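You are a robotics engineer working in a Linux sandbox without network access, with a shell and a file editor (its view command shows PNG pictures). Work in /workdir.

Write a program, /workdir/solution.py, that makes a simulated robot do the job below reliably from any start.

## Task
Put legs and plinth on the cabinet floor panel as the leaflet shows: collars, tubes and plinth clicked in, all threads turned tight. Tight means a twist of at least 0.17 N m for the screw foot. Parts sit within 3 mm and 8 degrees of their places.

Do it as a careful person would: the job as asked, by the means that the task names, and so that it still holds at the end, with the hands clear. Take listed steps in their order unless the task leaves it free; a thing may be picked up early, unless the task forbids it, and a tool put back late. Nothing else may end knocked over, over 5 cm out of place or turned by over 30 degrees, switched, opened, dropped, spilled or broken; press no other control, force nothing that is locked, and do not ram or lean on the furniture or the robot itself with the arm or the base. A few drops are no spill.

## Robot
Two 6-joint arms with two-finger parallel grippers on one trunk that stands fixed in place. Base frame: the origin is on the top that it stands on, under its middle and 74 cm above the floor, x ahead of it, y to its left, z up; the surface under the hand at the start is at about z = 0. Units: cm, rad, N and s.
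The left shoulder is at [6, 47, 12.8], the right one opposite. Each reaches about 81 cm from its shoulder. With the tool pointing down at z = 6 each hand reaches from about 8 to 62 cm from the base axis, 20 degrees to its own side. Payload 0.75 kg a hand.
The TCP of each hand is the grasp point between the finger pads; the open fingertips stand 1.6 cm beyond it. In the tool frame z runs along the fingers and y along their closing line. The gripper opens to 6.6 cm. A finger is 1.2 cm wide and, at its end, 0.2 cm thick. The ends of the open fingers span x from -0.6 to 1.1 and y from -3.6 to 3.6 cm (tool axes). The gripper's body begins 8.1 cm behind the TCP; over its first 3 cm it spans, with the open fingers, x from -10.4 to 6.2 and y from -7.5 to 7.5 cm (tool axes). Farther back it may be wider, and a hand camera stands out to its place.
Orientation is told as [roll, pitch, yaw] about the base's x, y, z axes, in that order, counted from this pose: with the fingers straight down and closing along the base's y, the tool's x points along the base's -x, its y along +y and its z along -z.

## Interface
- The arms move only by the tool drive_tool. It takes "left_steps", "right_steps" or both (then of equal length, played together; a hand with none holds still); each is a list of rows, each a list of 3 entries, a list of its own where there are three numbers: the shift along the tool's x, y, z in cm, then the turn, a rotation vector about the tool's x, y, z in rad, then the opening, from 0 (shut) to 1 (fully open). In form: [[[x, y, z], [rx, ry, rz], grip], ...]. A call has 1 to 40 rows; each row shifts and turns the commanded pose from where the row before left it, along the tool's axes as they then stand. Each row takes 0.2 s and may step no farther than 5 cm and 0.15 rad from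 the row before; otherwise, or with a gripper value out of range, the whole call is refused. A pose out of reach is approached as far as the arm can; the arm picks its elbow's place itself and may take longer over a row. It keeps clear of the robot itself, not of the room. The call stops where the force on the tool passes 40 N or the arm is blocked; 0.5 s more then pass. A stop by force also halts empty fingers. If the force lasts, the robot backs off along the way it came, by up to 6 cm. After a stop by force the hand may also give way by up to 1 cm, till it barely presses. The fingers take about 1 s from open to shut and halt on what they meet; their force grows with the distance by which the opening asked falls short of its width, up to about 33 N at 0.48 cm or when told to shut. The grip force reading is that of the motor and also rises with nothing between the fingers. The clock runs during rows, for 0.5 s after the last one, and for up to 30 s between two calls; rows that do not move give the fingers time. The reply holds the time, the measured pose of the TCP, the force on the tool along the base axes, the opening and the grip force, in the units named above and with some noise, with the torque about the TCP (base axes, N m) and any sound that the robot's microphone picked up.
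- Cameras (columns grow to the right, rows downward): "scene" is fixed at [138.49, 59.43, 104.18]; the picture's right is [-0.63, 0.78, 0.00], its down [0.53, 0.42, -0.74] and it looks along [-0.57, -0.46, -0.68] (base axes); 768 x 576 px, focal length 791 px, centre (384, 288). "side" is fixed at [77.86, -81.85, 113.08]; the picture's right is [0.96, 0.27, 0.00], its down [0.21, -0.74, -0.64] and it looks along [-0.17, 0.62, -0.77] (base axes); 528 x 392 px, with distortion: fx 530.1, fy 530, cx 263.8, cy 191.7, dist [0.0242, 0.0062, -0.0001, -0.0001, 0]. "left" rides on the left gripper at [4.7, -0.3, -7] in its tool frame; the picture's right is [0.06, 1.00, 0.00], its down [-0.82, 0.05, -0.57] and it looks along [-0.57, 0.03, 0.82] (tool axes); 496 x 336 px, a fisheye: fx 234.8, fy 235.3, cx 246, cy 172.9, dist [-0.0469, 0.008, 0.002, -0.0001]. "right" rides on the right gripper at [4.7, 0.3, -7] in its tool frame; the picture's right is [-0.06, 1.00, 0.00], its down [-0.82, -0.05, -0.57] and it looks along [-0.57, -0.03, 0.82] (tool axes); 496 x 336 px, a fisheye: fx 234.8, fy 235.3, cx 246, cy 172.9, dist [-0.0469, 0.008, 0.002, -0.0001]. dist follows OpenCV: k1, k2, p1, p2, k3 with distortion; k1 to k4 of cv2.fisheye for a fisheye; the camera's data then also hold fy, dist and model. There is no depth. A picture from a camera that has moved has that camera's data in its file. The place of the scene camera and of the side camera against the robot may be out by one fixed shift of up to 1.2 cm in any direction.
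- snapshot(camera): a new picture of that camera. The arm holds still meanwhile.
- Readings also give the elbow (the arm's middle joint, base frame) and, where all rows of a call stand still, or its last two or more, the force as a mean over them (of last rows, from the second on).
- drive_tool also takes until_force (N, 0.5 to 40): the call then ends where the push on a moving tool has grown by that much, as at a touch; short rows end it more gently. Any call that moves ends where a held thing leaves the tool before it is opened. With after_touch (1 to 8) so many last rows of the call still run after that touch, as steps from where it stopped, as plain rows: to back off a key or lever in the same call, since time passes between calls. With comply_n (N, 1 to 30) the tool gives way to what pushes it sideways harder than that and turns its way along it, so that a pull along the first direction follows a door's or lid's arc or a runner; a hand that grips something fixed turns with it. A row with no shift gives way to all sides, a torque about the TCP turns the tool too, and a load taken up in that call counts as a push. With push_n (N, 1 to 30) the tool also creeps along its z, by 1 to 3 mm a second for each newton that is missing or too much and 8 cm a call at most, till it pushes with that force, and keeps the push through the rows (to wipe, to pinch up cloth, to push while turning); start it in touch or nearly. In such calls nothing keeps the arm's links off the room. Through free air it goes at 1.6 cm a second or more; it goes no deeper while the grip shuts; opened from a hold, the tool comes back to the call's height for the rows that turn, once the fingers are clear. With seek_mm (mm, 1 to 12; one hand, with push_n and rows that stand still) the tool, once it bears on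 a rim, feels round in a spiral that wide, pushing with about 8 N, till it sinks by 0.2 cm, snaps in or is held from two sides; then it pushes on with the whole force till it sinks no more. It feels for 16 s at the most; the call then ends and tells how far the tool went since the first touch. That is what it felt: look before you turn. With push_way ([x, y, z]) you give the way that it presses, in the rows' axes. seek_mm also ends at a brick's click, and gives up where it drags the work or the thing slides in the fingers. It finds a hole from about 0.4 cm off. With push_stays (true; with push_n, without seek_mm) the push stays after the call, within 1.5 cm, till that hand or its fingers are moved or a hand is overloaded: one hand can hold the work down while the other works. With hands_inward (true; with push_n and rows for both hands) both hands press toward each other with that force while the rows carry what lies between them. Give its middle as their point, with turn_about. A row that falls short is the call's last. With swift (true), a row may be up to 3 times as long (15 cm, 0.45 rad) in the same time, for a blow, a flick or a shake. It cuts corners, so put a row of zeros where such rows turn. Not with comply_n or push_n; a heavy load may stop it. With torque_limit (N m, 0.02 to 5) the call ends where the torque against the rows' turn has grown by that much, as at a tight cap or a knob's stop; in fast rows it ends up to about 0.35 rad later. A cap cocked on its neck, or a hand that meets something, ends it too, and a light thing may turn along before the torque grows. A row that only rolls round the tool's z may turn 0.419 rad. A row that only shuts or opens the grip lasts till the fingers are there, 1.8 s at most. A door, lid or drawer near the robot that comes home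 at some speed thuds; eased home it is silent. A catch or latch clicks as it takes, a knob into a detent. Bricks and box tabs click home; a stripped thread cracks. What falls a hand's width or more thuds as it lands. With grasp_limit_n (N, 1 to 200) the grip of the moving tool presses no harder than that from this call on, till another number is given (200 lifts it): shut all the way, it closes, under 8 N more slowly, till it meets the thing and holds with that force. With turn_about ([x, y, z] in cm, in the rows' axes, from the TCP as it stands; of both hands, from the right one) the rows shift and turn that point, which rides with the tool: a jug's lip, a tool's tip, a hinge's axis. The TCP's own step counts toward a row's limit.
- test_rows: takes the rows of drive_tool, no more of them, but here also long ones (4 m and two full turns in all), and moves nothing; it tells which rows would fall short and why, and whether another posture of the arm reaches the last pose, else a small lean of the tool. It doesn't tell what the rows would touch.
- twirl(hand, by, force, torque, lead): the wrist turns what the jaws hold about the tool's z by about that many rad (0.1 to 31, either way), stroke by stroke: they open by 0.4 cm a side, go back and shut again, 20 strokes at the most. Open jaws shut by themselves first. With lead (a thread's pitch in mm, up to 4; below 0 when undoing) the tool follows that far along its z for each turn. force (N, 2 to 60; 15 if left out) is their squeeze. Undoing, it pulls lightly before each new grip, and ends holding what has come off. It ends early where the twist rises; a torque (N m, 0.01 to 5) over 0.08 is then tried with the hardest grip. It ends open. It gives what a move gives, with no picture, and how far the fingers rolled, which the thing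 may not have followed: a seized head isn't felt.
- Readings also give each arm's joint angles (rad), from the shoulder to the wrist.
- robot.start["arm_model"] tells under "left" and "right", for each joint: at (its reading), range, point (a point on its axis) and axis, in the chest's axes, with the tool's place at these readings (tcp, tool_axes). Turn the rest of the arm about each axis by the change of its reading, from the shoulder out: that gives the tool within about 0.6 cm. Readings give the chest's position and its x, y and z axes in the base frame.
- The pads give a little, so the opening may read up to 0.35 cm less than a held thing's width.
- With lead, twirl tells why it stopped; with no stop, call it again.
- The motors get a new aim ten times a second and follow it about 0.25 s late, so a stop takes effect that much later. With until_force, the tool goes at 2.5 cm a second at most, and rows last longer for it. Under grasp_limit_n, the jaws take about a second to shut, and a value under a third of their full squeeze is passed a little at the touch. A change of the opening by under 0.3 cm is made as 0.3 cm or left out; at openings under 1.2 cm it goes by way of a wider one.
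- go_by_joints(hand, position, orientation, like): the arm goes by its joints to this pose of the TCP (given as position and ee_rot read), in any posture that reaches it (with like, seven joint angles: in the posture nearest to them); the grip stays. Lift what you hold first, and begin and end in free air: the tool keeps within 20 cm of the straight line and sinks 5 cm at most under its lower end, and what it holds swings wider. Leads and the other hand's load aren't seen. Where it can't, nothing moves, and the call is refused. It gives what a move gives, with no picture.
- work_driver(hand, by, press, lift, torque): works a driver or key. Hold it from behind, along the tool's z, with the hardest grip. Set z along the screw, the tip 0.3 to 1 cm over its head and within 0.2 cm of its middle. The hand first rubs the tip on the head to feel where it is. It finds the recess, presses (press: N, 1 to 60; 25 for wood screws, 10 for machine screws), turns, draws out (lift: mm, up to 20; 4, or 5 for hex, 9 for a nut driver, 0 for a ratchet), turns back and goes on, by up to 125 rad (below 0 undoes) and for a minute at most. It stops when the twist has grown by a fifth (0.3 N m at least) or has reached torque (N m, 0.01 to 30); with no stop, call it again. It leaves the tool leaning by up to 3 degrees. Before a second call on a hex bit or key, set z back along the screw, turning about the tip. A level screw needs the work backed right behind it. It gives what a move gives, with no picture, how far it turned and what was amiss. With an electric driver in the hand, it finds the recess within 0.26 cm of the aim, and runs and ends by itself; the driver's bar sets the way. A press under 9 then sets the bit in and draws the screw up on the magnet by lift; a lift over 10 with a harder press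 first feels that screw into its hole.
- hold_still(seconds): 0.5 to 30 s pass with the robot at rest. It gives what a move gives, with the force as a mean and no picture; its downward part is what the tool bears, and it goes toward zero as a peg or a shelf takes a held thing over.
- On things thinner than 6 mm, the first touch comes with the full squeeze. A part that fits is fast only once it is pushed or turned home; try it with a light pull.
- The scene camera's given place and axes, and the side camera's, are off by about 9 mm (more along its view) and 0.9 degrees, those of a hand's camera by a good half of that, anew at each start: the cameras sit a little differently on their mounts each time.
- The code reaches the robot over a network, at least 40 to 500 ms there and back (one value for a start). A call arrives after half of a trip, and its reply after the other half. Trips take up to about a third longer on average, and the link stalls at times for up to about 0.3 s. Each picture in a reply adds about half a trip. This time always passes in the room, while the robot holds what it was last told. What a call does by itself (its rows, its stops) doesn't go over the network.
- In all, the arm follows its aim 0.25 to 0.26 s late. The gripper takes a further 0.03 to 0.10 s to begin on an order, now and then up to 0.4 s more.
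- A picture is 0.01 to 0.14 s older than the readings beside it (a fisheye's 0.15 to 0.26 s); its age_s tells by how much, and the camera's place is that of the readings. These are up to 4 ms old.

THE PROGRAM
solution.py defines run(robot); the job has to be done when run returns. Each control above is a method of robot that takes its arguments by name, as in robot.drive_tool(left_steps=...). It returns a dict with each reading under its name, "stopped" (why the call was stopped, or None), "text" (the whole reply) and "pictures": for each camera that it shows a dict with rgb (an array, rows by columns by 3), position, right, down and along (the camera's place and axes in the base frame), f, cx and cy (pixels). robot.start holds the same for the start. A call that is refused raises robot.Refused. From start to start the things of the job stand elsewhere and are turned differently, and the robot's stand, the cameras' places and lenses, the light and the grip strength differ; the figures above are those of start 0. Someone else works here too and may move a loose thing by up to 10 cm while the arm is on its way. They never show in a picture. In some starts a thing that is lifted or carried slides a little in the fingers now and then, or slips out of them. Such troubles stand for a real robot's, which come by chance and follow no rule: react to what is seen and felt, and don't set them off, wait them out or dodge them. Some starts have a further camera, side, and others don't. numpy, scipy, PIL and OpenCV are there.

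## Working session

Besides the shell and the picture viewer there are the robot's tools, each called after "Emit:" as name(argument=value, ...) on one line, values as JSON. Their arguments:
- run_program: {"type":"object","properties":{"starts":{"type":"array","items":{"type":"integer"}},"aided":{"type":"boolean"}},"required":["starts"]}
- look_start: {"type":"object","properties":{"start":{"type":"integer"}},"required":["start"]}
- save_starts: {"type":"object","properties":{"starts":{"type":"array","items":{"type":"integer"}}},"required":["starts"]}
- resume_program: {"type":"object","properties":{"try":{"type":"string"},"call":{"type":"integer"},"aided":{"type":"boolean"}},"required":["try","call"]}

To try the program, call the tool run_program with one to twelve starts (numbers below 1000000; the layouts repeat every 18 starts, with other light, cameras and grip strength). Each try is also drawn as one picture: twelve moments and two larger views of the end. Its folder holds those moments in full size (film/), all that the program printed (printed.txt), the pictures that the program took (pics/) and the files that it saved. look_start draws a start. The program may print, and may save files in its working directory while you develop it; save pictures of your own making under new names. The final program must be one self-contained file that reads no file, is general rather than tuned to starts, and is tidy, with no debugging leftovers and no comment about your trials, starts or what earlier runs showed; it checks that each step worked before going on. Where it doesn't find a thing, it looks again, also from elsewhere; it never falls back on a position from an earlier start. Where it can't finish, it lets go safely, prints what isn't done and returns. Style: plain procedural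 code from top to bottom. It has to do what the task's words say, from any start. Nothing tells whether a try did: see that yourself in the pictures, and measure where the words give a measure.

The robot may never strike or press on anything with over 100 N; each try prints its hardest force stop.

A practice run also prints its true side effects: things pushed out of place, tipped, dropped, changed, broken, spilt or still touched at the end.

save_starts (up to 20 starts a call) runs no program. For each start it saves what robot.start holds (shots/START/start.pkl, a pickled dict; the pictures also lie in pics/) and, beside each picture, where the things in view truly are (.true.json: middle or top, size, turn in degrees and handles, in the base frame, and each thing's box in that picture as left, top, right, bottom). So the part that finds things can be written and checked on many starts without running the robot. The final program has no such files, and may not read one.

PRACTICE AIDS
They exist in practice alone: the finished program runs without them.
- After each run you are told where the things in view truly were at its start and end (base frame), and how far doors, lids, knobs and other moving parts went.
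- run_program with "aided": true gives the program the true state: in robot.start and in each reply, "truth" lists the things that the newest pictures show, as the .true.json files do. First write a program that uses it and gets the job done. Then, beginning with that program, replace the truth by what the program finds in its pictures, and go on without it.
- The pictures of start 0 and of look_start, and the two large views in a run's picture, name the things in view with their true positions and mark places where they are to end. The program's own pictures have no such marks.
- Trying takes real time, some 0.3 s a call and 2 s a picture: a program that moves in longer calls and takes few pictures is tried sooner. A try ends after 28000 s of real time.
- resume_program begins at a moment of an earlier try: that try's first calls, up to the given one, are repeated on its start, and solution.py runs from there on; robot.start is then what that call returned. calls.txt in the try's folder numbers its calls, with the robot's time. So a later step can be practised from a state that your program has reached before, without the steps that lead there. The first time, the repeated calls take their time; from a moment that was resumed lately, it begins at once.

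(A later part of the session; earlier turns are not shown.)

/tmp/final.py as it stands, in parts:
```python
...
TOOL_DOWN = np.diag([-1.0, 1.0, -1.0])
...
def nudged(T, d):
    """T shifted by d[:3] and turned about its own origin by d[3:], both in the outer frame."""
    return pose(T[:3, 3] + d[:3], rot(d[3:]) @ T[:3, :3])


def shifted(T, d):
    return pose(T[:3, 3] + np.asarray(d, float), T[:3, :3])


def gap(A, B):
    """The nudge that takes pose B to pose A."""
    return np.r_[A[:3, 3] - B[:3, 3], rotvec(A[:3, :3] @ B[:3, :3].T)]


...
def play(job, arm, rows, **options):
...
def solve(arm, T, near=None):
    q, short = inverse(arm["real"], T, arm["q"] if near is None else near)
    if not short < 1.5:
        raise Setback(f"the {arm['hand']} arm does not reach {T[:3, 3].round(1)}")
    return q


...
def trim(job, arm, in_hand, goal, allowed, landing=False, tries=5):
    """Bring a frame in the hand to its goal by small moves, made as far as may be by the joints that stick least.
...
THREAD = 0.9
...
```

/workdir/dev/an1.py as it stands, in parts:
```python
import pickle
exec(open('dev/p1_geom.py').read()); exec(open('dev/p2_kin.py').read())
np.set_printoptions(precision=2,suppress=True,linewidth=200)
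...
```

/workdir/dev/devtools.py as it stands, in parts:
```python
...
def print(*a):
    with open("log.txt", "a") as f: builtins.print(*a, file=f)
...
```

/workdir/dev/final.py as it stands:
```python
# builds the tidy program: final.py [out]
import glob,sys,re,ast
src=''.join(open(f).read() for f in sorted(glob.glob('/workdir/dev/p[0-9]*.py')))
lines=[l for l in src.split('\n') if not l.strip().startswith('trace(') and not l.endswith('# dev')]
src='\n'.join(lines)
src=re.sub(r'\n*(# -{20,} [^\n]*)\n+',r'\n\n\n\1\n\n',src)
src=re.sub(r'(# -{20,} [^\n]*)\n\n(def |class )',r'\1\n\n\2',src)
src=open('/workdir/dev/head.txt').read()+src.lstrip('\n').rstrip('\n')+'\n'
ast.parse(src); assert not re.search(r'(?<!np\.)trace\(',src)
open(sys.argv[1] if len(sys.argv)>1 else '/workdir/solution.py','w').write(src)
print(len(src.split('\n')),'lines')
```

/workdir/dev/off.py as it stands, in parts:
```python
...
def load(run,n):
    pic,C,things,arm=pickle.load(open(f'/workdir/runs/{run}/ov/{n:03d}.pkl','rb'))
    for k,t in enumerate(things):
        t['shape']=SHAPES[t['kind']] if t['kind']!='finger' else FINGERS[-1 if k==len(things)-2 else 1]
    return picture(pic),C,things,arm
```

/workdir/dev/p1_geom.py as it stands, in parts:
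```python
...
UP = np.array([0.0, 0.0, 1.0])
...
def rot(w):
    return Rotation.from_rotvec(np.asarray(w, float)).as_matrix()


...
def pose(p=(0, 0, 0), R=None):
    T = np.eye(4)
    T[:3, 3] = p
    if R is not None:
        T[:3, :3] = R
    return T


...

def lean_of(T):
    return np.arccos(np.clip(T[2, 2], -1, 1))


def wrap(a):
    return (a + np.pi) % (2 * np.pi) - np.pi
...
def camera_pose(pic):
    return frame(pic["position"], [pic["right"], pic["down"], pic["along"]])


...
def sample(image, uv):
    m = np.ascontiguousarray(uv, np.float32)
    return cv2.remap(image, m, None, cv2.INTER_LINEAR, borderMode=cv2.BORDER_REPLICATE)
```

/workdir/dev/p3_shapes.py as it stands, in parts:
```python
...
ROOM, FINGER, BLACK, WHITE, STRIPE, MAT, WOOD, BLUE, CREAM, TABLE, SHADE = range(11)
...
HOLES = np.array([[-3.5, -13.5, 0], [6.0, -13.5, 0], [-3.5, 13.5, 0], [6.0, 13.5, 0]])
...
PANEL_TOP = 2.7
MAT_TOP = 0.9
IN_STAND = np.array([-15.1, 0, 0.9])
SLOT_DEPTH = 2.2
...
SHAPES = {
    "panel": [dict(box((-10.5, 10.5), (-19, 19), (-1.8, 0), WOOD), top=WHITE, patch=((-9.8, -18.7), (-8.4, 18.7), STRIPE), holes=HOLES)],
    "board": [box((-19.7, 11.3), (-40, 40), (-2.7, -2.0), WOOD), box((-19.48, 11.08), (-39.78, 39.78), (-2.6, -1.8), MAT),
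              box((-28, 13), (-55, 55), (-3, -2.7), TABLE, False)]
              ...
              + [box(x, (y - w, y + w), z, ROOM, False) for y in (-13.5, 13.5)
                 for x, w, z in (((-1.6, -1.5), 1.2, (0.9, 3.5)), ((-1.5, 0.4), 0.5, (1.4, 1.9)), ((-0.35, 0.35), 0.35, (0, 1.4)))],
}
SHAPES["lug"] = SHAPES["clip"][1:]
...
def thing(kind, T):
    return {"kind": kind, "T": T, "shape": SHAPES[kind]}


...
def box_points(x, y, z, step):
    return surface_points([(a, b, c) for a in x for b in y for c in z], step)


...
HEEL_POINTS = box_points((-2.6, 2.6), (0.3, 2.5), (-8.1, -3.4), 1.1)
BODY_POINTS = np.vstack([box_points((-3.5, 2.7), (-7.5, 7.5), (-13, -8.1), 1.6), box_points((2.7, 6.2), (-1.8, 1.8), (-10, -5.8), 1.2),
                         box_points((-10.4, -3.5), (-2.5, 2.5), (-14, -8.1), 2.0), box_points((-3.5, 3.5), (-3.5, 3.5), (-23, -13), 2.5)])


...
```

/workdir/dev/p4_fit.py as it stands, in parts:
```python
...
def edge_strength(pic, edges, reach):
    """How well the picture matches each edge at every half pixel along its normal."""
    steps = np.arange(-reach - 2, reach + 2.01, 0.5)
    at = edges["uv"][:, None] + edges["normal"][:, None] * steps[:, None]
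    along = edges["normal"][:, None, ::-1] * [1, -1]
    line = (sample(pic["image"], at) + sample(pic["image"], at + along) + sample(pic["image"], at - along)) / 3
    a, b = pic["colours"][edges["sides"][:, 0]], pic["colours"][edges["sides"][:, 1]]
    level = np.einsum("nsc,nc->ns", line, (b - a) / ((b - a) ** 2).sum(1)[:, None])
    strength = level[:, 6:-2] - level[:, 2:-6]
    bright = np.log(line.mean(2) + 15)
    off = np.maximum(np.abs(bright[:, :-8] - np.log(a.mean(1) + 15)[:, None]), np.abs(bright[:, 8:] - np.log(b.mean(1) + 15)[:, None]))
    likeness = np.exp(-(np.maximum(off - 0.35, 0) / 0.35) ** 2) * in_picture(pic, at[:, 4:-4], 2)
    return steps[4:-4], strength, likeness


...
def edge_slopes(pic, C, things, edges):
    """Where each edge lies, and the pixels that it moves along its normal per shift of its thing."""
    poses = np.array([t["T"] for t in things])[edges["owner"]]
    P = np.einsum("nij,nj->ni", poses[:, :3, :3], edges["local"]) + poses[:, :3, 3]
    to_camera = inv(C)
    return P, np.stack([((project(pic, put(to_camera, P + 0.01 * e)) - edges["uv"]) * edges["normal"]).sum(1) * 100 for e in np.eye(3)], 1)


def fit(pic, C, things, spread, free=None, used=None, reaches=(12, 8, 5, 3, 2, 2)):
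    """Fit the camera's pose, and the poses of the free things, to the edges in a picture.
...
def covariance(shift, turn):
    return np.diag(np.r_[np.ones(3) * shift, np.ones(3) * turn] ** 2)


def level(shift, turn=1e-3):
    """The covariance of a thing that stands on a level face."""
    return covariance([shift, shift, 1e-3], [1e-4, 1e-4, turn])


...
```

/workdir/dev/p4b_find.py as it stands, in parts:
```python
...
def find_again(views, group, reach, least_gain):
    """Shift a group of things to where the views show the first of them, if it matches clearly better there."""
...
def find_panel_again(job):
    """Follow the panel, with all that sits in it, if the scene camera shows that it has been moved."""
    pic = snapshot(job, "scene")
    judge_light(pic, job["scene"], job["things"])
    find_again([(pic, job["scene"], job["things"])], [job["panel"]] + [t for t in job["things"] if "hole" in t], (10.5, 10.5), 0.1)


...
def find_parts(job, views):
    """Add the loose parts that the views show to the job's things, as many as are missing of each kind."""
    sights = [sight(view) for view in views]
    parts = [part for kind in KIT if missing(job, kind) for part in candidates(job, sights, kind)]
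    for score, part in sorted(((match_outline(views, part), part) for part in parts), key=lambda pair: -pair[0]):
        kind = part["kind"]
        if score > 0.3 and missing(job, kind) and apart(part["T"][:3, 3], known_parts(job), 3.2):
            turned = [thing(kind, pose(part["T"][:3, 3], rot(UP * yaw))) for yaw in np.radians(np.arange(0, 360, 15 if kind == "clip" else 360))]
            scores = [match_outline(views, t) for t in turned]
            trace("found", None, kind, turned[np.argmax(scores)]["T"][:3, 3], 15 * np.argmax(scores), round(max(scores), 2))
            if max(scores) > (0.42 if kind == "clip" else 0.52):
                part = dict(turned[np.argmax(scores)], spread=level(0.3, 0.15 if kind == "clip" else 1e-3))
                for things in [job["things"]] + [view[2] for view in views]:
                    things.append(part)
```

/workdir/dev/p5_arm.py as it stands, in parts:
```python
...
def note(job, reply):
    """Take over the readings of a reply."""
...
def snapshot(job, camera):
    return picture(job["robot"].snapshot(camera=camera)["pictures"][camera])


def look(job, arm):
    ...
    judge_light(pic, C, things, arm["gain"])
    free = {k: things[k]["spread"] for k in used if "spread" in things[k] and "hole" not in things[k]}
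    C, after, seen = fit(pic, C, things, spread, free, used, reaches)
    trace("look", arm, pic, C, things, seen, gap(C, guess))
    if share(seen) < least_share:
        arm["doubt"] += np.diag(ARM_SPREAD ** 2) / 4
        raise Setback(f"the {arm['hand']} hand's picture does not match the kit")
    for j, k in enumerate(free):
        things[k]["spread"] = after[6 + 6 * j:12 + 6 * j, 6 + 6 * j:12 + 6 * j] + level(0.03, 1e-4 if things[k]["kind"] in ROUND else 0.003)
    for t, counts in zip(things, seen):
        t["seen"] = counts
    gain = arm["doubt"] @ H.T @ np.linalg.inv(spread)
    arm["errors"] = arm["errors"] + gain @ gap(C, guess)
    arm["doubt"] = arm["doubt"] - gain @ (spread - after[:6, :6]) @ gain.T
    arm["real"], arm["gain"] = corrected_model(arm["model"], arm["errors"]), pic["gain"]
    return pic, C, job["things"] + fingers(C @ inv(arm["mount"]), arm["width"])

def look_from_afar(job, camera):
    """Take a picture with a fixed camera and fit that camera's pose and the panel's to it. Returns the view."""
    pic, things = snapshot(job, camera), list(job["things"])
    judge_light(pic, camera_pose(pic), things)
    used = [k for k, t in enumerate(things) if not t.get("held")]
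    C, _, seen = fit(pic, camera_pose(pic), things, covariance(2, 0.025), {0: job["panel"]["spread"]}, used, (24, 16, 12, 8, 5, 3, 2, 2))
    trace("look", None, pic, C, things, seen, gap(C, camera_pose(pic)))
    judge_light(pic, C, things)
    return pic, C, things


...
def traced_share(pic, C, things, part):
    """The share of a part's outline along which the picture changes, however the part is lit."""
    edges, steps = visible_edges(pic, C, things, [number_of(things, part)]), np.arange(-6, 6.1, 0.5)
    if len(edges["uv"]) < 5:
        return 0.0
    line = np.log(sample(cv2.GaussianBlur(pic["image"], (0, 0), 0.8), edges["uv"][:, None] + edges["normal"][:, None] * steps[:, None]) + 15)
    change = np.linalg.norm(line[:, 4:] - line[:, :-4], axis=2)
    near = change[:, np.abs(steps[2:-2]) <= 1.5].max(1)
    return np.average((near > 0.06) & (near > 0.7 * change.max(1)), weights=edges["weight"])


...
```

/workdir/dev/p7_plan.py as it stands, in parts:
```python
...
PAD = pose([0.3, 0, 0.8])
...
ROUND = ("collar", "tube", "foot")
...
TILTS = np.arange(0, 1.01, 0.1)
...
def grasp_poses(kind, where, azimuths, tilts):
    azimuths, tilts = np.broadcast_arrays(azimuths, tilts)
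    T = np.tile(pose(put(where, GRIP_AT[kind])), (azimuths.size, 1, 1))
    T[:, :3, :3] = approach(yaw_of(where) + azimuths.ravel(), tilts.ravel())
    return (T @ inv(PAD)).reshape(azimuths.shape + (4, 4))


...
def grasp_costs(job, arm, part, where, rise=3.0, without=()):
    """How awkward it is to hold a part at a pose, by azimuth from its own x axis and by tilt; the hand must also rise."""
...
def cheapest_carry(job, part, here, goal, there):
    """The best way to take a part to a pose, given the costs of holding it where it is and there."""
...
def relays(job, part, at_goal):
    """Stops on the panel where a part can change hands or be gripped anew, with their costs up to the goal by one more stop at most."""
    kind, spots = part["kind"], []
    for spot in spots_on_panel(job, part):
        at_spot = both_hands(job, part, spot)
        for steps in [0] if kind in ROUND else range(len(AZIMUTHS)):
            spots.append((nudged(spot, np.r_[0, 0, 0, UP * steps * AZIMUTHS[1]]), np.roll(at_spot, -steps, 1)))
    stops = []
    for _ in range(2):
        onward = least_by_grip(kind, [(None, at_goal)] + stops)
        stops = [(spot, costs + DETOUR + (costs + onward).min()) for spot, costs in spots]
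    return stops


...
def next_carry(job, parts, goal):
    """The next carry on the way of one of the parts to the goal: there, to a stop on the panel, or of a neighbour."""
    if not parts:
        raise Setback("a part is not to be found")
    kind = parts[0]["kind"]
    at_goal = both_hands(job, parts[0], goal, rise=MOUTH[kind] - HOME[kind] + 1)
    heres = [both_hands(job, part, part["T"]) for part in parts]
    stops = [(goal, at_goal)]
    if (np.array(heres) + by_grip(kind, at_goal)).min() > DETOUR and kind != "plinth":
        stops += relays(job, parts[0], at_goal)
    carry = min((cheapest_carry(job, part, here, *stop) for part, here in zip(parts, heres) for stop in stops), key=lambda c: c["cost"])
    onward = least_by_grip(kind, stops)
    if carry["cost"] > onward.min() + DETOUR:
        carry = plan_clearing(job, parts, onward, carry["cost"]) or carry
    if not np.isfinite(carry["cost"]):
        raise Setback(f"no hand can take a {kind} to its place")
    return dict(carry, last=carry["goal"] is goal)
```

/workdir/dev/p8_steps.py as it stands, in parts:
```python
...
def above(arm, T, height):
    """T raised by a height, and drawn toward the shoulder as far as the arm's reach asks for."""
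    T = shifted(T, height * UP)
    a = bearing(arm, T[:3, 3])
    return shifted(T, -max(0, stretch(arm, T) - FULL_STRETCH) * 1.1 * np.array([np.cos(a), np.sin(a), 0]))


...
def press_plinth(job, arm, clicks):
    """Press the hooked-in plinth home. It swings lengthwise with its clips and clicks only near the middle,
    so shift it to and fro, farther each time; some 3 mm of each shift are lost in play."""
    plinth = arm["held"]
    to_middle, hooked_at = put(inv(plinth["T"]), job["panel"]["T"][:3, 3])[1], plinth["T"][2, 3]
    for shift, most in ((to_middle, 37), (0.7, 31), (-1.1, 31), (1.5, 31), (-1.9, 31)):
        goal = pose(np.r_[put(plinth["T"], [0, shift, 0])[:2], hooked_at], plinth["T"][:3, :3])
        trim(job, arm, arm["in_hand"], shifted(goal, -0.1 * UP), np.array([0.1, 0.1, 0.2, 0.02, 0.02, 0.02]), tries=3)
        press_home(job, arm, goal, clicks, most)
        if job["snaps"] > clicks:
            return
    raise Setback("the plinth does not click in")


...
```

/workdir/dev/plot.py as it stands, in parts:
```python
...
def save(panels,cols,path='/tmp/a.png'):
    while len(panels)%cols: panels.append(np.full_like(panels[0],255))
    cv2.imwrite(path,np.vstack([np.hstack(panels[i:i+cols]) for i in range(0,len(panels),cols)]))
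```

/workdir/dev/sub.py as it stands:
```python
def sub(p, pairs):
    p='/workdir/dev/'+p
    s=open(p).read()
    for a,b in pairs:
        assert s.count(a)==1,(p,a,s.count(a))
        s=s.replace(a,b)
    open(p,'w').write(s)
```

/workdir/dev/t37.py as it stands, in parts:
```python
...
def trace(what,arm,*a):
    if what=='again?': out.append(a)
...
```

```bash
cd /workdir/runs/042_start5405; awk '$1>=696 && $1<=716' calls.txt | tr '\n' ';'; echo; awk '$1>=759 && $1<=772' calls.txt | tr '\n' ';'; echo; python3 - <<'E'
import json,numpy as np
from PIL import Image
for n in ('760_left','762_left','764_left','818_left','820_left','822_left','827_left'):
    j=json.load(open(f'pics/{n}.json')); print(n,j['position'],j['along'])
ims=[Image.open(f'pics/{n}.png').convert('RGB') for n in ('762_left','764_left','822_left','827_left')]
W=Image.new('RGB',(992,672))
for i,m in enumerate(ims): W.paste(m,((i%2)*496,(i//2)*336))
W.save('/tmp/v.png')
E
```

```text
696 1572.9 s drive_tool;697 1576.9 s drive_tool;698 1578.8 s drive_tool;699 1582.6 s drive_tool;700 1582.7 s snapshot;701 1585.0 s go_by_joints;702 1589.5 s drive_tool;703 1589.7 s snapshot;704 1592.0 s drive_tool;705 1592.2 s snapshot;706 1594.5 s drive_tool;707 1594.7 s snapshot;708 1597.1 s drive_tool;709 1599.0 s drive_tool;710 1603.3 s drive_tool;711 1604.2 s drive_tool;712 1605.0 s go_by_joints;713 1608.4 s drive_tool;714 1608.5 s snapshot;715 1611.4 s snapshot;716 1613.1 s go_by_joints;
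759 1692.2 s go_by_joints;760 1695.9 s drive_tool;761 1696.1 s snapshot;762 1698.3 s drive_tool;763 1698.5 s snapshot;764 1700.8 s drive_tool;765 1701.0 s snapshot;766 1702.7 s drive_tool;767 1704.7 s drive_tool;768 1706.7 s drive_tool;769 1710.4 s drive_tool;770 1710.7 s snapshot;771 1712.5 s drive_tool;772 1714.0 s drive_tool;
760_left [39.18, 38.35, 13.39] [0.518, -0.8085, -0.2795]
762_left [39.12, 38.48, 10.43] [0.5115, -0.8119, -0.2814]
764_left [38.96, 38.52, 7.27] [0.5156, -0.8084, -0.2843]
818_left [46.29, 36.86, 13.5] [0.7157, -0.6482, -0.2602]
820_left [46.25, 36.95, 10.52] [0.7098, -0.6528, -0.2649]
822_left [46.03, 37.08, 7.26] [0.7131, -0.645, -0.2748]
827_left [57.58, 20.55, 21.01] [0.909, -0.3478, -0.2299]
```

View /tmp/v.png

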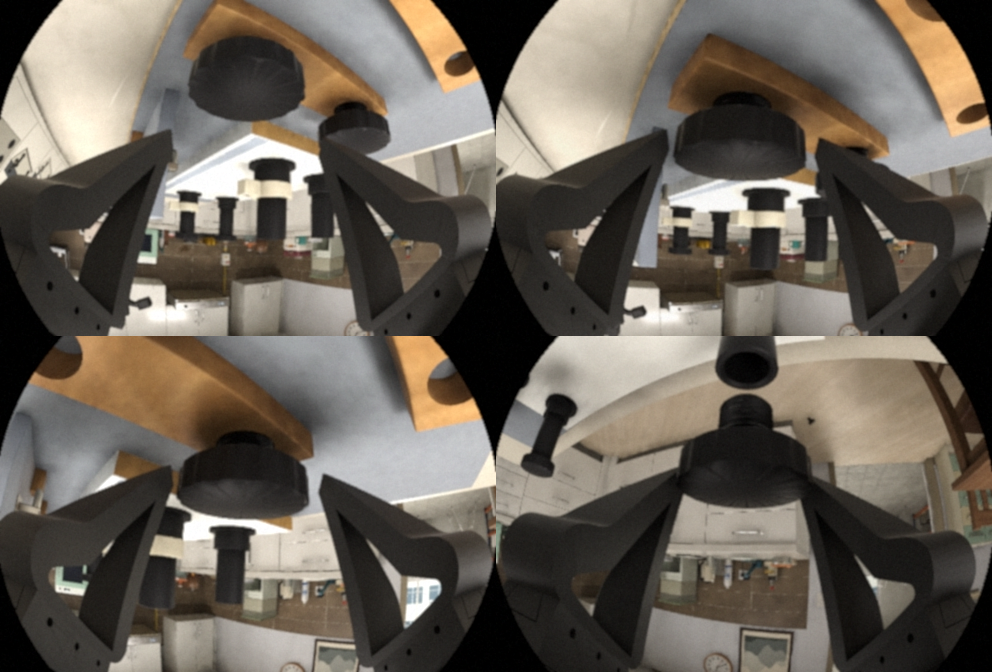

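```bash
cd /workdir; cat > solution.py <<'E'
def run(robot):
    print(robot.start["text"])
    print(robot.start.get("stopped"))
    for camera in ("left", "scene", "side"):
        print(robot.snapshot(camera=camera)["text"][:400])
E
```

```text
(no output)
```

Emit:
resume_program(try="042_start5405", call=710)

```text
start 5405: the program ran to its end; ended at 1604 s after 3 calls; force stops 0; side effects: leg foot1 on the floor; picture: runs/043_start5405/film.png
truly, at the start (base frame, cm): plinth clip middle [63.5, 31.7, 1.7], turned 90.0 degrees; plinth clip middle [63.5, 40.7, 1.7], turned 90.0 degrees; leg collar middle [66.7, -20.5, 2.6], turned 90.0 degrees; leg tube middle [66.7, -29.5, 5.0], turned 90.0 degrees; screw foot middle [52.5, 31.7, 3.0], turned 90.0 degrees; leg collar middle [58.9, -29.5, 2.6], turned 90.0 degrees; leg tube middle [58.9, -20.5, 5.0], turned 90.0 degrees; screw foot middle [43.8, 31.7, 3.0], turned 90.0 degrees; leg collar middle [51.1, -20.5, 2.6], turned 90.0 degrees; leg tube middle [51.1, -29.5, 5.0], turned 90.0 degrees; screw foot middle [52.5, 40.7, 3.0], turned 90.0 degrees; leg collar middle [43.3, -29.5, 2.6], turned 90.0 degrees; leg tube middle [43.3, -20.5, 5.0], turned 90.0 degrees; screw foot middle [43.8, 40.7, 3.0], turned 90.0 degrees; plinth middle [42.9, 5.5, 5.5], turned 90.0 degrees; leg leaflet middle [17.6, 2.4, 13.3], turned 88.0 degrees
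truly, at the end (base frame, cm): plinth clip middle [54.9, 18.5, 5.9], turned 89.0 degrees; plinth clip middle [54.1, -8.5, 5.9], turned 90.0 degrees; leg collar middle [55.9, 18.5, 3.4], turned 162.0 degrees; leg tube middle [65.4, 18.3, 7.2], turned 164.0 degrees; screw foot middle [52.6, 31.7, 3.0], turned 90.0 degrees; leg collar middle [64.6, -8.7, 3.4], turned 167.0 degrees; leg tube middle [64.6, -8.7, 7.2], turned 91.0 degrees; screw foot middle [157.7, 14.9, -71.0], turned -103.0 degrees; leg collar middle [55.1, -8.4, 3.4], turned 118.0 degrees; leg tube middle [55.1, -8.4, 7.2], turned 104.0 degrees; screw foot middle [55.1, -8.4, 10.6], turned 22.0 degrees; leg collar middle [65.4, 18.3, 3.4], turned 112.0 degrees; leg tube middle [55.9, 18.5, 7.2], turned 114.0 degrees; screw foot middle [64.6, -8.7, 10.6], turned 61.0 degrees; plinth middle [43.0, 5.5, 5.5], turned 90.0 degrees; cabinet floor panel middle [59.0, 4.9, 1.8], turned 88.0 degrees
t: 1603.3
left_position: [64.06, 18.57, 21.42]
left_ee_rot: [0.038, -0.742, -0.462]
left_ft_force: [-6.8, 2.9, -4.6]
left_moment: [-0.14, -0.31, -0.02]
left_width: 0.0
left_gripper_force: 24.3
left_joint angles: [0.469, 0.569, 0.0, 0.958, -0.056, 0.874, 0.04]
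left_elbow: [24.91, 37.38, 34.9]
right_position: [41.03, -35.28, 23.73]
right_ee_rot: [0.037, 0.012, 0.31]
right_ft_force: [2.3, -0.8, 0.8]
right_moment: [0.08, 0.12, 0.0]
right_width: 6.58
right_gripper_force: 0.0
right_joint angles: [0.304, 0.042, 0.0, 1.491, 0.037, 1.623, -0.007]
right_elbow: [12.9, -44.8, 42.5]
left joints allow a turn about the tool's z of: [2.967, -2.967]
chest position: [0.0, -0.01, 12.81]
chest axes: [[1.0, 0.0, 0.0], [0.0, 1.0, 0.0], [0.0, 0.0, 1.0]]
heard: thud
stopped in row 15 (left hand): the held thing left the tool; the commanded pose is now the measured one
stopped in row 15 (left hand): the held thing left the tool; the commanded pose is now the measured one
taken
taken
taken
```

```bash
cd /workdir; cp dev/solution_042.py solution.py; ls runs | tail -2
```

```text
042_start5411
043_start5405
```

```bash
cd /workdir/dev; sed -n 64,70p p1_geom.py; grep -n "MAT_TOP" *.py | cut -c1-120 | head; cat > /tmp/tidy.py <<'E'
import sys; sys.path.insert(0,'/workdir/dev')
from sub import sub
sub('p1_geom.py',[('''def lean_of(T):
    return np.arccos(np.clip(T[2, 2], -1, 1))


''','')])
sub('p3_shapes.py',[('MAT_TOP = 0.9\n',''),
('''WOOD), top=WHITE, patch=((-9.8, -18.7), (-8.4, 18.7), STRIPE), holes=HOLES)],''',
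 '''WOOD),
                   top=WHITE, patch=((-9.8, -18.7), (-8.4, 18.7), STRIPE), holes=HOLES)],'''),
('''(0.9, 3.5)), ((-1.5, 0.4), 0.5, (1.4, 1.9)), ((-0.35''','''(0.9, 3.5)), ((-1.5, 0.4), 0.5, (1.4, 1.9)),
                                 ((-0.35'''),
('''1.6), box_points((2.7, 6.2)''','''1.6),
                         box_points((2.7, 6.2)'''),
('''2.0), box_points((-3.5, 3.5)''','''2.0),
                         box_points((-3.5, 3.5)''')])
sub('p4_fit.py',[('''[:, None]), np.abs(bright[:, 8:]''','''[:, None]),
                     np.abs(bright[:, 8:]'''),
('''.sum(1) * 100 for e in np.eye(3)], 1)''','''.sum(1) * 100
                        for e in np.eye(3)], 1)''')])
sub('p4b_find.py',[('''    find_again([(pic, job["scene"], job["things"])], [job["panel"]] + [t for t in job["things"] if "hole" in t], (10.5, 10.5), 0.1)''',
'''    group = [job["panel"]] + [t for t in job["things"] if "hole" in t]
    find_again([(pic, job["scene"], job["things"])], group, (10.5, 10.5), 0.1)'''),
('''            turned = [thing(kind, pose(part["T"][:3, 3], rot(UP * yaw))) for yaw in np.radians(np.arange(0, 360, 15 if kind == "clip" else 360))]''',
'''            yaws = np.radians(np.arange(0, 360, 15 if kind == "clip" else 360))
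            turned = [thing(kind, pose(part["T"][:3, 3], rot(UP * yaw))) for yaw in yaws]''')])
sub('p5_arm.py',[('''        things[k]["spread"] = after[6 + 6 * j:12 + 6 * j, 6 + 6 * j:12 + 6 * j] + level(0.03, 1e-4 if things[k]["kind"] in ROUND else 0.003)''',
'''        drift = level(0.03, 1e-4 if things[k]["kind"] in ROUND else 0.003)
        things[k]["spread"] = after[6 + 6 * j:12 + 6 * j, 6 + 6 * j:12 + 6 * j] + drift'''),
('''    C, _, seen = fit(pic, camera_pose(pic), things, covariance(2, 0.025), {0: job["panel"]["spread"]}, used, (24, 16, 12, 8, 5, 3, 2, 2))''',
'''    C, _, seen = fit(pic, camera_pose(pic), things, covariance(2, 0.025), {0: job["panel"]["spread"]}, used,
                     (24, 16, 12, 8, 5, 3, 2, 2))'''),
('''    line = np.log(sample(cv2.GaussianBlur(pic["image"], (0, 0), 0.8), edges["uv"][:, None] + edges["normal"][:, None] * steps[:, None]) + 15)''',
'''    across = edges["uv"][:, None] + edges["normal"][:, None] * steps[:, None]
    line = np.log(sample(cv2.GaussianBlur(pic["image"], (0, 0), 0.8), across) + 15)''')])
E
python3 /tmp/tidy.py; sed -n 105,118p p5_arm.py; sed -n 42,52p p6_move.py; sed -n 130,137p p6_move.py; sed -n 58,63p p7_plan.py; sed -n 3,6p p8_steps.py; sed -n 60,78p p8_steps.py; sed -n 20,26p p8t_screw.py; sed -n 4,10p p9_job.py; sed -n 33,38p p9_job.py; sed -n 276,286p p8_steps.py
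```

```text
def lean_of(T):
    return np.arccos(np.clip(T[2, 2], -1, 1))


def wrap(a):
p3_shapes.py:30:MAT_TOP = 0.9
solution_035.py:209:MAT_TOP = 0.9
solution_042.py:209:MAT_TOP = 0.9


def look_from_afar(job, camera):
    """Take a picture with a fixed camera and fit that camera's pose and the panel's to it. Returns the view."""
    pic, things = snapshot(job, camera), list(job["things"])
    judge_light(pic, camera_pose(pic), things)
    used = [k for k, t in enumerate(things) if not t.get("held")]
    C, _, seen = fit(pic, camera_pose(pic), things, covariance(2, 0.025), {0: job["panel"]["spread"]}, used,
                     (24, 16, 12, 8, 5, 3, 2, 2))
    trace("look", None, pic, C, things, seen, gap(C, camera_pose(pic)))
    judge_light(pic, C, things)
    return pic, C, things



def get_in_step(job, arm):
    """Command a whole pose once, so that the program knows exactly where the rows' steps begin."""
    T = forward(arm["model"], arm["aim"])[0]
    try:
        note(job, job["robot"].go_by_joints(hand=arm["hand"], position=T[:3, 3].tolist(), like=np.insert(arm["aim"], 2, 0).tolist(),
                                            orientation=Rotation.from_matrix(T[:3, :3] @ TOOL_DOWN).as_euler("xyz").tolist()))
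        arm["in_step"] = True
    except job["robot"].Refused as refusal:
        print(f"Going on from the readings: {refusal}")

        trace("trim", arm, e)
        if np.abs(e / allowed).max() < 1 or attempt == tries:
            return e
        A, moving = J / allowed[:, None], np.ones(6, bool)
        for j, least in ((1, 0 if landing else 0.012), (0, 0.003), (2, 0.004), (3, 0.0015), (4, 0.0015), (5, 0.003), (5, 0)):
            step = np.linalg.solve((A * moving).T @ (A * moving) + np.diag([2e4, 3e3, 3e3, 500, 500, 500]), (A * moving).T @ (e / allowed))
            moving[j] &= abs(step[j]) >= least
        if landing:
            clear = np.minimum(clear, 2 * hand_clearance([thing("lug", where)] + feet, T[ok], GRIP_WIDTH[kind]) + 0.6)
        if kind == "plinth":
            clear = np.minimum(clear, least_distance([thing(kind, where)], T[ok], BODY_POINTS))
        cost[ok] = np.where(clear > 0.3, 1.5 * np.maximum(2.0 - clear, 0) ** 2 + 0.25 * np.maximum(3.0 - spare[ok], 0) ** 2, np.inf)
    return cost + 0.5 * swing ** 2 + 0.6 * (TILTS - 0.25) ** 2 + 15 * np.maximum(0.45 - bent, 0) ** 2 + 0.4 * np.maximum(3.5 - elbow, 0) ** 2


# Where a part is tried on its seat in turn: away from the shoulder, and across.
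PECKS = 0.22 * np.array([(0, 0, 0), (-1, 0, 0), (1, 0, 0), (0, 1, 0), (0, -1, 0), (0, 0, 0), (-1.8, 0, 0), (-1, 1, 0), (-1, -1, 0), (1, 1, 0), (1, -1, 0)])

def take_hold(job, carry, height=6):
    """Come down on a part from a height with open fingers, and grip it."""
    arm, part, azimuth, tilt = carry["arm"], carry["part"], carry["from"], carry["tilt"]
    kind = part["kind"]
    make_way(job, arm)
    arm["grip"] = opening(kind) / FULL_WIDTH
    travel(job, arm, above(arm, grasp_poses(kind, part["T"], azimuth, tilt), height))
    look_for(job, arm, part)
    follow(job, arm, line_to(arm, above(arm, grasp_poses(kind, part["T"], azimuth, tilt), 3)), 1)
    look_for(job, arm, part)
    trim(job, arm, PAD, above(arm, grasp_poses(kind, part["T"], azimuth, tilt), 3) @ PAD, np.array([0.3, 0.3, 1, 0.05, 0.05, 0.05]), tries=3)
    follow_on(job, arm, line_to(arm, grasp_poses(kind, part["T"], azimuth, tilt)), 1)
    look_for(job, arm, part)
    trim(job, arm, PAD, grasp_poses(kind, part["T"], azimuth, tilt) @ PAD, np.array([0.2, 0.2, 0.2, 0.025, 0.025, 0.04]))
    set_grip(job, arm, 0, 1, grasp_limit_n=200)
    if not grips(arm, kind):
        raise Setback(f"the {arm['hand']} hand has no proper hold of a {kind}")
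    arm["held"], arm["in_hand"], part["held"] = part, centred(kind, inv(tool_pose(arm)) @ part["T"]), True
    arm["as_taken"], arm["carry"] = arm["in_hand"], dict(carry, source=part["T"], posture=arm["q"])
    options = []
    for arm in job["arms"].values():
        out = bearing(arm, foot["T"][:3, 3])
        farther = shifted(foot["T"], [np.cos(out), np.sin(out), 0])
        cost = np.maximum(grasp_costs(job, arm, foot, farther, 0), grasp_costs(job, arm, foot, shifted(foot["T"], -THREAD * UP), 0))
        cost += 4 * np.maximum(cost - 2.6, 0)
        first = int(round((out - yaw_of(foot["T"])) / AZIMUTHS[1])) + 8

# The leaflet's steps; within a step the holes come in the order that leaves the hands most room.
STEPS = ([("collar", hole) for hole in (3, 2, 1, 0)] + [("tube", hole) for hole in (3, 1, 2, 0)] + [("clip", hole) for hole in (0, 2)]
         + [("foot", hole) for hole in (1, 0, 3, 2)] + [("plinth", 0)])
# Rounds of places over a hand's own half of the board, and tilts, to look from.
LOOKOUTS = [[((-6, 12, 17), 0.45), ((-16, 32, 20), 0.05)], [((-7, 32, 19), 0.4), ((-17, 14, 20), 0.1)], [((-12, 21, 18), 0.5), ((-19, 43, 19), 0.1)]]

        things = find_kit(snapshot(job, camera))
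        if things:
            job["things"], (job["panel"], job["board"], job["plinth"]) = things, things
            job["panel"]["spread"], job["plinth"]["spread"], job["panel_at_first"] = level(0.2, 0.01), level(0.2, 0.005), things[0]["T"]
            job["kept_clear"] = [{"kind": "leaflet", "T": job["board"]["T"], "shape": LEAFLET_ROOM}]
            job["scene"] = look_from_afar(job, "scene")[1]
    """Turn the held clip on its tube till its lug points at the plinth's edge."""
    clip = arm["held"]
    for _ in range(3):
        look_at_held(job, arm)
        off = askew(job, clip)
        trace("clip off", arm, np.degrees(off))
        if abs(off) < 0.012:
            break
        trim(job, arm, arm["in_hand"], nudged(clip["T"], np.r_[0, 0, 0, UP * off]), np.array([0.1, 0.1, 0.1, 0.02, 0.02, 0.006]), tries=3)
```

```bash
cd /workdir/dev; cat > /tmp/tidy2.py <<'E'
import sys; sys.path.insert(0,'/workdir/dev')
from sub import sub
sub('p5_arm.py',[('''    C, _, seen = fit(pic, camera_pose(pic), things, covariance(2, 0.025), {0: job["panel"]["spread"]}, used,
                     (24, 16, 12, 8, 5, 3, 2, 2))
    trace("look", None, pic, C, things, seen, gap(C, camera_pose(pic)))
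''','''    reaches = (24, 16, 12, 8, 5, 3, 2, 2)
    C = fit(pic, camera_pose(pic), things, covariance(2, 0.025), {0: job["panel"]["spread"]}, used, reaches)[0]
    trace("look", None, pic, C, things, np.ones((len(things), 2)), gap(C, camera_pose(pic)))
''')])
sub('p6_move.py',[('''    try:
        note(job, job["robot"].go_by_joints(hand=arm["hand"], position=T[:3, 3].tolist(), like=np.insert(arm["aim"], 2, 0).tolist(),
                                            orientation=Rotation.from_matrix(T[:3, :3] @ TOOL_DOWN).as_euler("xyz").tolist()))
''','''    angles = Rotation.from_matrix(T[:3, :3] @ TOOL_DOWN).as_euler("xyz")
    try:
        note(job, job["robot"].go_by_joints(hand=arm["hand"], position=T[:3, 3].tolist(), orientation=angles.tolist(),
                                            like=np.insert(arm["aim"], 2, 0).tolist()))
'''),
('''            step = np.linalg.solve((A * moving).T @ (A * moving) + np.diag([2e4, 3e3, 3e3, 500, 500, 500]), (A * moving).T @ (e / allowed))
''','''            B = A * moving
            step = np.linalg.solve(B.T @ B + np.diag([2e4, 3e3, 3e3, 500, 500, 500]), B.T @ (e / allowed))
''')])
sub('p7_plan.py',[('''        cost[ok] = np.where(clear > 0.3, 1.5 * np.maximum(2.0 - clear, 0) ** 2 + 0.25 * np.maximum(3.0 - spare[ok], 0) ** 2, np.inf)
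    return cost + 0.5 * swing ** 2 + 0.6 * (TILTS - 0.25) ** 2 + 15 * np.maximum(0.45 - bent, 0) ** 2 + 0.4 * np.maximum(3.5 - elbow, 0) ** 2
''','''        cramped = 1.5 * np.maximum(2.0 - clear, 0) ** 2 + 0.25 * np.maximum(3.0 - spare[ok], 0) ** 2
        cost[ok] = np.where(clear > 0.3, cramped, np.inf)
    return (cost + 0.5 * swing ** 2 + 0.6 * (TILTS - 0.25) ** 2 + 15 * np.maximum(0.45 - bent, 0) ** 2
            + 0.4 * np.maximum(3.5 - elbow, 0) ** 2)
'''),
('''"""Stops on the panel where a part can change hands or be gripped anew, with their costs up to the goal by one more stop at most."""''',
 '''"""Stops on the panel where a part can change hands or be gripped anew.

    Each comes with its costs up to the goal, by way of one more stop at most."""'''),
('''    carry = min((cheapest_carry(job, part, here, *stop) for part, here in zip(parts, heres) for stop in stops), key=lambda c: c["cost"])
''','''    carries = (cheapest_carry(job, part, here, *stop) for part, here in zip(parts, heres) for stop in stops)
    carry = min(carries, key=lambda c: c["cost"])
''')])
sub('p8_steps.py',[('''(0, -1, 0), (0, 0, 0), (-1.8, 0, 0)''','''(0, -1, 0),
                         (0, 0, 0), (-1.8, 0, 0)'''),
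('''    trim(job, arm, PAD, above(arm, grasp_poses(kind, part["T"], azimuth, tilt), 3) @ PAD, np.array([0.3, 0.3, 1, 0.05, 0.05, 0.05]), tries=3)
''','''    over = above(arm, grasp_poses(kind, part["T"], azimuth, tilt), 3)
    trim(job, arm, PAD, over @ PAD, np.array([0.3, 0.3, 1, 0.05, 0.05, 0.05]), tries=3)
'''),
('''        trim(job, arm, arm["in_hand"], nudged(clip["T"], np.r_[0, 0, 0, UP * off]), np.array([0.1, 0.1, 0.1, 0.02, 0.02, 0.006]), tries=3)
''','''        straight = nudged(clip["T"], np.r_[0, 0, 0, UP * off])
        trim(job, arm, arm["in_hand"], straight, np.array([0.1, 0.1, 0.1, 0.02, 0.02, 0.006]), tries=3)
'''),
('''so shift it to and fro, farther each time; some 3 mm of each shift are lost in play."""''','''so shift it to and fro, farther each time and by more than the play of its hooks."""''')])
sub('p8t_screw.py',[('''        cost = np.maximum(grasp_costs(job, arm, foot, farther, 0), grasp_costs(job, arm, foot, shifted(foot["T"], -THREAD * UP), 0))
''','''        lower = shifted(foot["T"], -THREAD * UP)
        cost = np.maximum(grasp_costs(job, arm, foot, farther, 0), grasp_costs(job, arm, foot, lower, 0))
''')])
sub('p9_job.py',[(''' + [("clip", hole) for hole in (0, 2)]
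         + [("foot"''','''
         + [("clip", hole) for hole in (0, 2)] + [("foot"'''),
('''0.05)], [((-7, 32, 19), 0.4), ((-17, 14, 20), 0.1)], [((-12''','''0.05)],
            [((-7, 32, 19), 0.4), ((-17, 14, 20), 0.1)],
            [((-12'''),
('''            job["panel"]["spread"], job["plinth"]["spread"], job["panel_at_first"] = level(0.2, 0.01), level(0.2, 0.005), things[0]["T"]
''','''            job["panel"]["spread"], job["plinth"]["spread"] = level(0.2, 0.01), level(0.2, 0.005)
            job["panel_at_first"] = job["panel"]["T"]
''')])
E
python3 /tmp/tidy2.py; cd /workdir; python3 dev/final.py /tmp/new.py; python3 - <<'E'
import ast,difflib
a=ast.unparse(ast.parse(open('/workdir/dev/solution_042.py').read())).split('\n')
b=ast.unparse(ast.parse(open('/tmp/new.py').read())).split('\n')
for l in difflib.unified_diff(a,b,n=0,lineterm=''):
    if not l.startswith('@@'): print(l[:190])
print(max(map(len,open('/tmp/new.py').read().split('\n'))))
E
```

```text
2005 lines
--- 
+++ 
-
-def lean_of(T):
-    return np.arccos(np.clip(T[2, 2], -1, 1))
-MAT_TOP = 0.9
-    find_again([(pic, job['scene'], job['things'])], [job['panel']] + [t for t in job['things'] if 'hole' in t], (10.5, 10.5), 0.1)
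+    group = [job['panel']] + [t for t in job['things'] if 'hole' in t]
+    find_again([(pic, job['scene'], job['things'])], group, (10.5, 10.5), 0.1)
-            turned = [thing(kind, pose(part['T'][:3, 3], rot(UP * yaw))) for yaw in np.radians(np.arange(0, 360, 15 if kind == 'clip' else 360))]
+            yaws = np.radians(np.arange(0, 360, 15 if kind == 'clip' else 360))
+            turned = [thing(kind, pose(part['T'][:3, 3], rot(UP * yaw))) for yaw in yaws]
-        things[k]['spread'] = after[6 + 6 * j:12 + 6 * j, 6 + 6 * j:12 + 6 * j] + level(0.03, 0.0001 if things[k]['kind'] in ROUND else 0.003)
+        drift = level(0.03, 0.0001 if things[k]['kind'] in ROUND else 0.003)
+        things[k]['spread'] = after[6 + 6 * j:12 + 6 * j, 6 + 6 * j:12 + 6 * j] + drift
-    C, _, seen = fit(pic, camera_pose(pic), things, covariance(2, 0.025), {0: job['panel']['spread']}, used, (24, 16, 12, 8, 5, 3, 2, 2))
+    reaches = (24, 16, 12, 8, 5, 3, 2, 2)
+    C = fit(pic, camera_pose(pic), things, covariance(2, 0.025), {0: job['panel']['spread']}, used, reaches)[0]
-    line = np.log(sample(cv2.GaussianBlur(pic['image'], (0, 0), 0.8), edges['uv'][:, None] + edges['normal'][:, None] * steps[:, None]) + 15)
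+    across = edges['uv'][:, None] + edges['normal'][:, None] * steps[:, None]
+    line = np.log(sample(cv2.GaussianBlur(pic['image'], (0, 0), 0.8), across) + 15)
+    angles = Rotation.from_matrix(T[:3, :3] @ TOOL_DOWN).as_euler('xyz')
-        note(job, job['robot'].go_by_joints(hand=arm['hand'], position=T[:3, 3].tolist(), like=np.insert(arm['aim'], 2, 0).tolist(), orientation=Rotation.from_matrix(T[:3, :3] @ TOOL_DOWN).
+        note(job, job['robot'].go_by_joints(hand=arm['hand'], position=T[:3, 3].tolist(), orientation=angles.tolist(), like=np.insert(arm['aim'], 2, 0).tolist()))
-            step = np.linalg.solve((A * moving).T @ (A * moving) + np.diag([20000.0, 3000.0, 3000.0, 500, 500, 500]), (A * moving).T @ (e / allowed))
+            B = A * moving
+            step = np.linalg.solve(B.T @ B + np.diag([20000.0, 3000.0, 3000.0, 500, 500, 500]), B.T @ (e / allowed))
-        cost[ok] = np.where(clear > 0.3, 1.5 * np.maximum(2.0 - clear, 0) ** 2 + 0.25 * np.maximum(3.0 - spare[ok], 0) ** 2, np.inf)
+        cramped = 1.5 * np.maximum(2.0 - clear, 0) ** 2 + 0.25 * np.maximum(3.0 - spare[ok], 0) ** 2
+        cost[ok] = np.where(clear > 0.3, cramped, np.inf)
-    """Stops on the panel where a part can change hands or be gripped anew, with their costs up to the goal by one more stop at most."""
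+    """Stops on the panel where a part can change hands or be gripped anew.
+
+    Each comes with its costs up to the goal, by way of one more stop at most."""
-    carry = min((cheapest_carry(job, part, here, *stop) for part, here in zip(parts, heres) for stop in stops), key=lambda c: c['cost'])
+    carries = (cheapest_carry(job, part, here, *stop) for part, here in zip(parts, heres) for stop in stops)
+    carry = min(carries, key=lambda c: c['cost'])
-    trim(job, arm, PAD, above(arm, grasp_poses(kind, part['T'], azimuth, tilt), 3) @ PAD, np.array([0.3, 0.3, 1, 0.05, 0.05, 0.05]), tries=3)
+    over = above(arm, grasp_poses(kind, part['T'], azimuth, tilt), 3)
+    trim(job, arm, PAD, over @ PAD, np.array([0.3, 0.3, 1, 0.05, 0.05, 0.05]), tries=3)
-    so shift it to and fro, farther each time; some 3 mm of each shift are lost in play."""
+    so shift it to and fro, farther each time and by more than the play of its hooks."""
-        trim(job, arm, arm['in_hand'], nudged(clip['T'], np.r_[0, 0, 0, UP * off]), np.array([0.1, 0.1, 0.1, 0.02, 0.02, 0.006]), tries=3)
+        straight = nudged(clip['T'], np.r_[0, 0, 0, UP * off])
+        trim(job, arm, arm['in_hand'], straight, np.array([0.1, 0.1, 0.1, 0.02, 0.02, 0.006]), tries=3)
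-        cost = np.maximum(grasp_costs(job, arm, foot, farther, 0), grasp_costs(job, arm, foot, shifted(foot['T'], -THREAD * UP), 0))
+        lower = shifted(foot['T'], -THREAD * UP)
+        cost = np.maximum(grasp_costs(job, arm, foot, farther, 0), grasp_costs(job, arm, foot, lower, 0))
-            job['panel']['spread'], job['plinth']['spread'], job['panel_at_first'] = (level(0.2, 0.01), level(0.2, 0.005), things[0]['T'])
+            job['panel']['spread'], job['plinth']['spread'] = (level(0.2, 0.01), level(0.2, 0.005))
+            job['panel_at_first'] = job['panel']['T']
130
```

```bash
cd /workdir; python3 dev/final.py; cp solution.py dev/solution_044.py; python3 -c "import solution"; rm -rf __pycache__
```

```text
2005 lines
```

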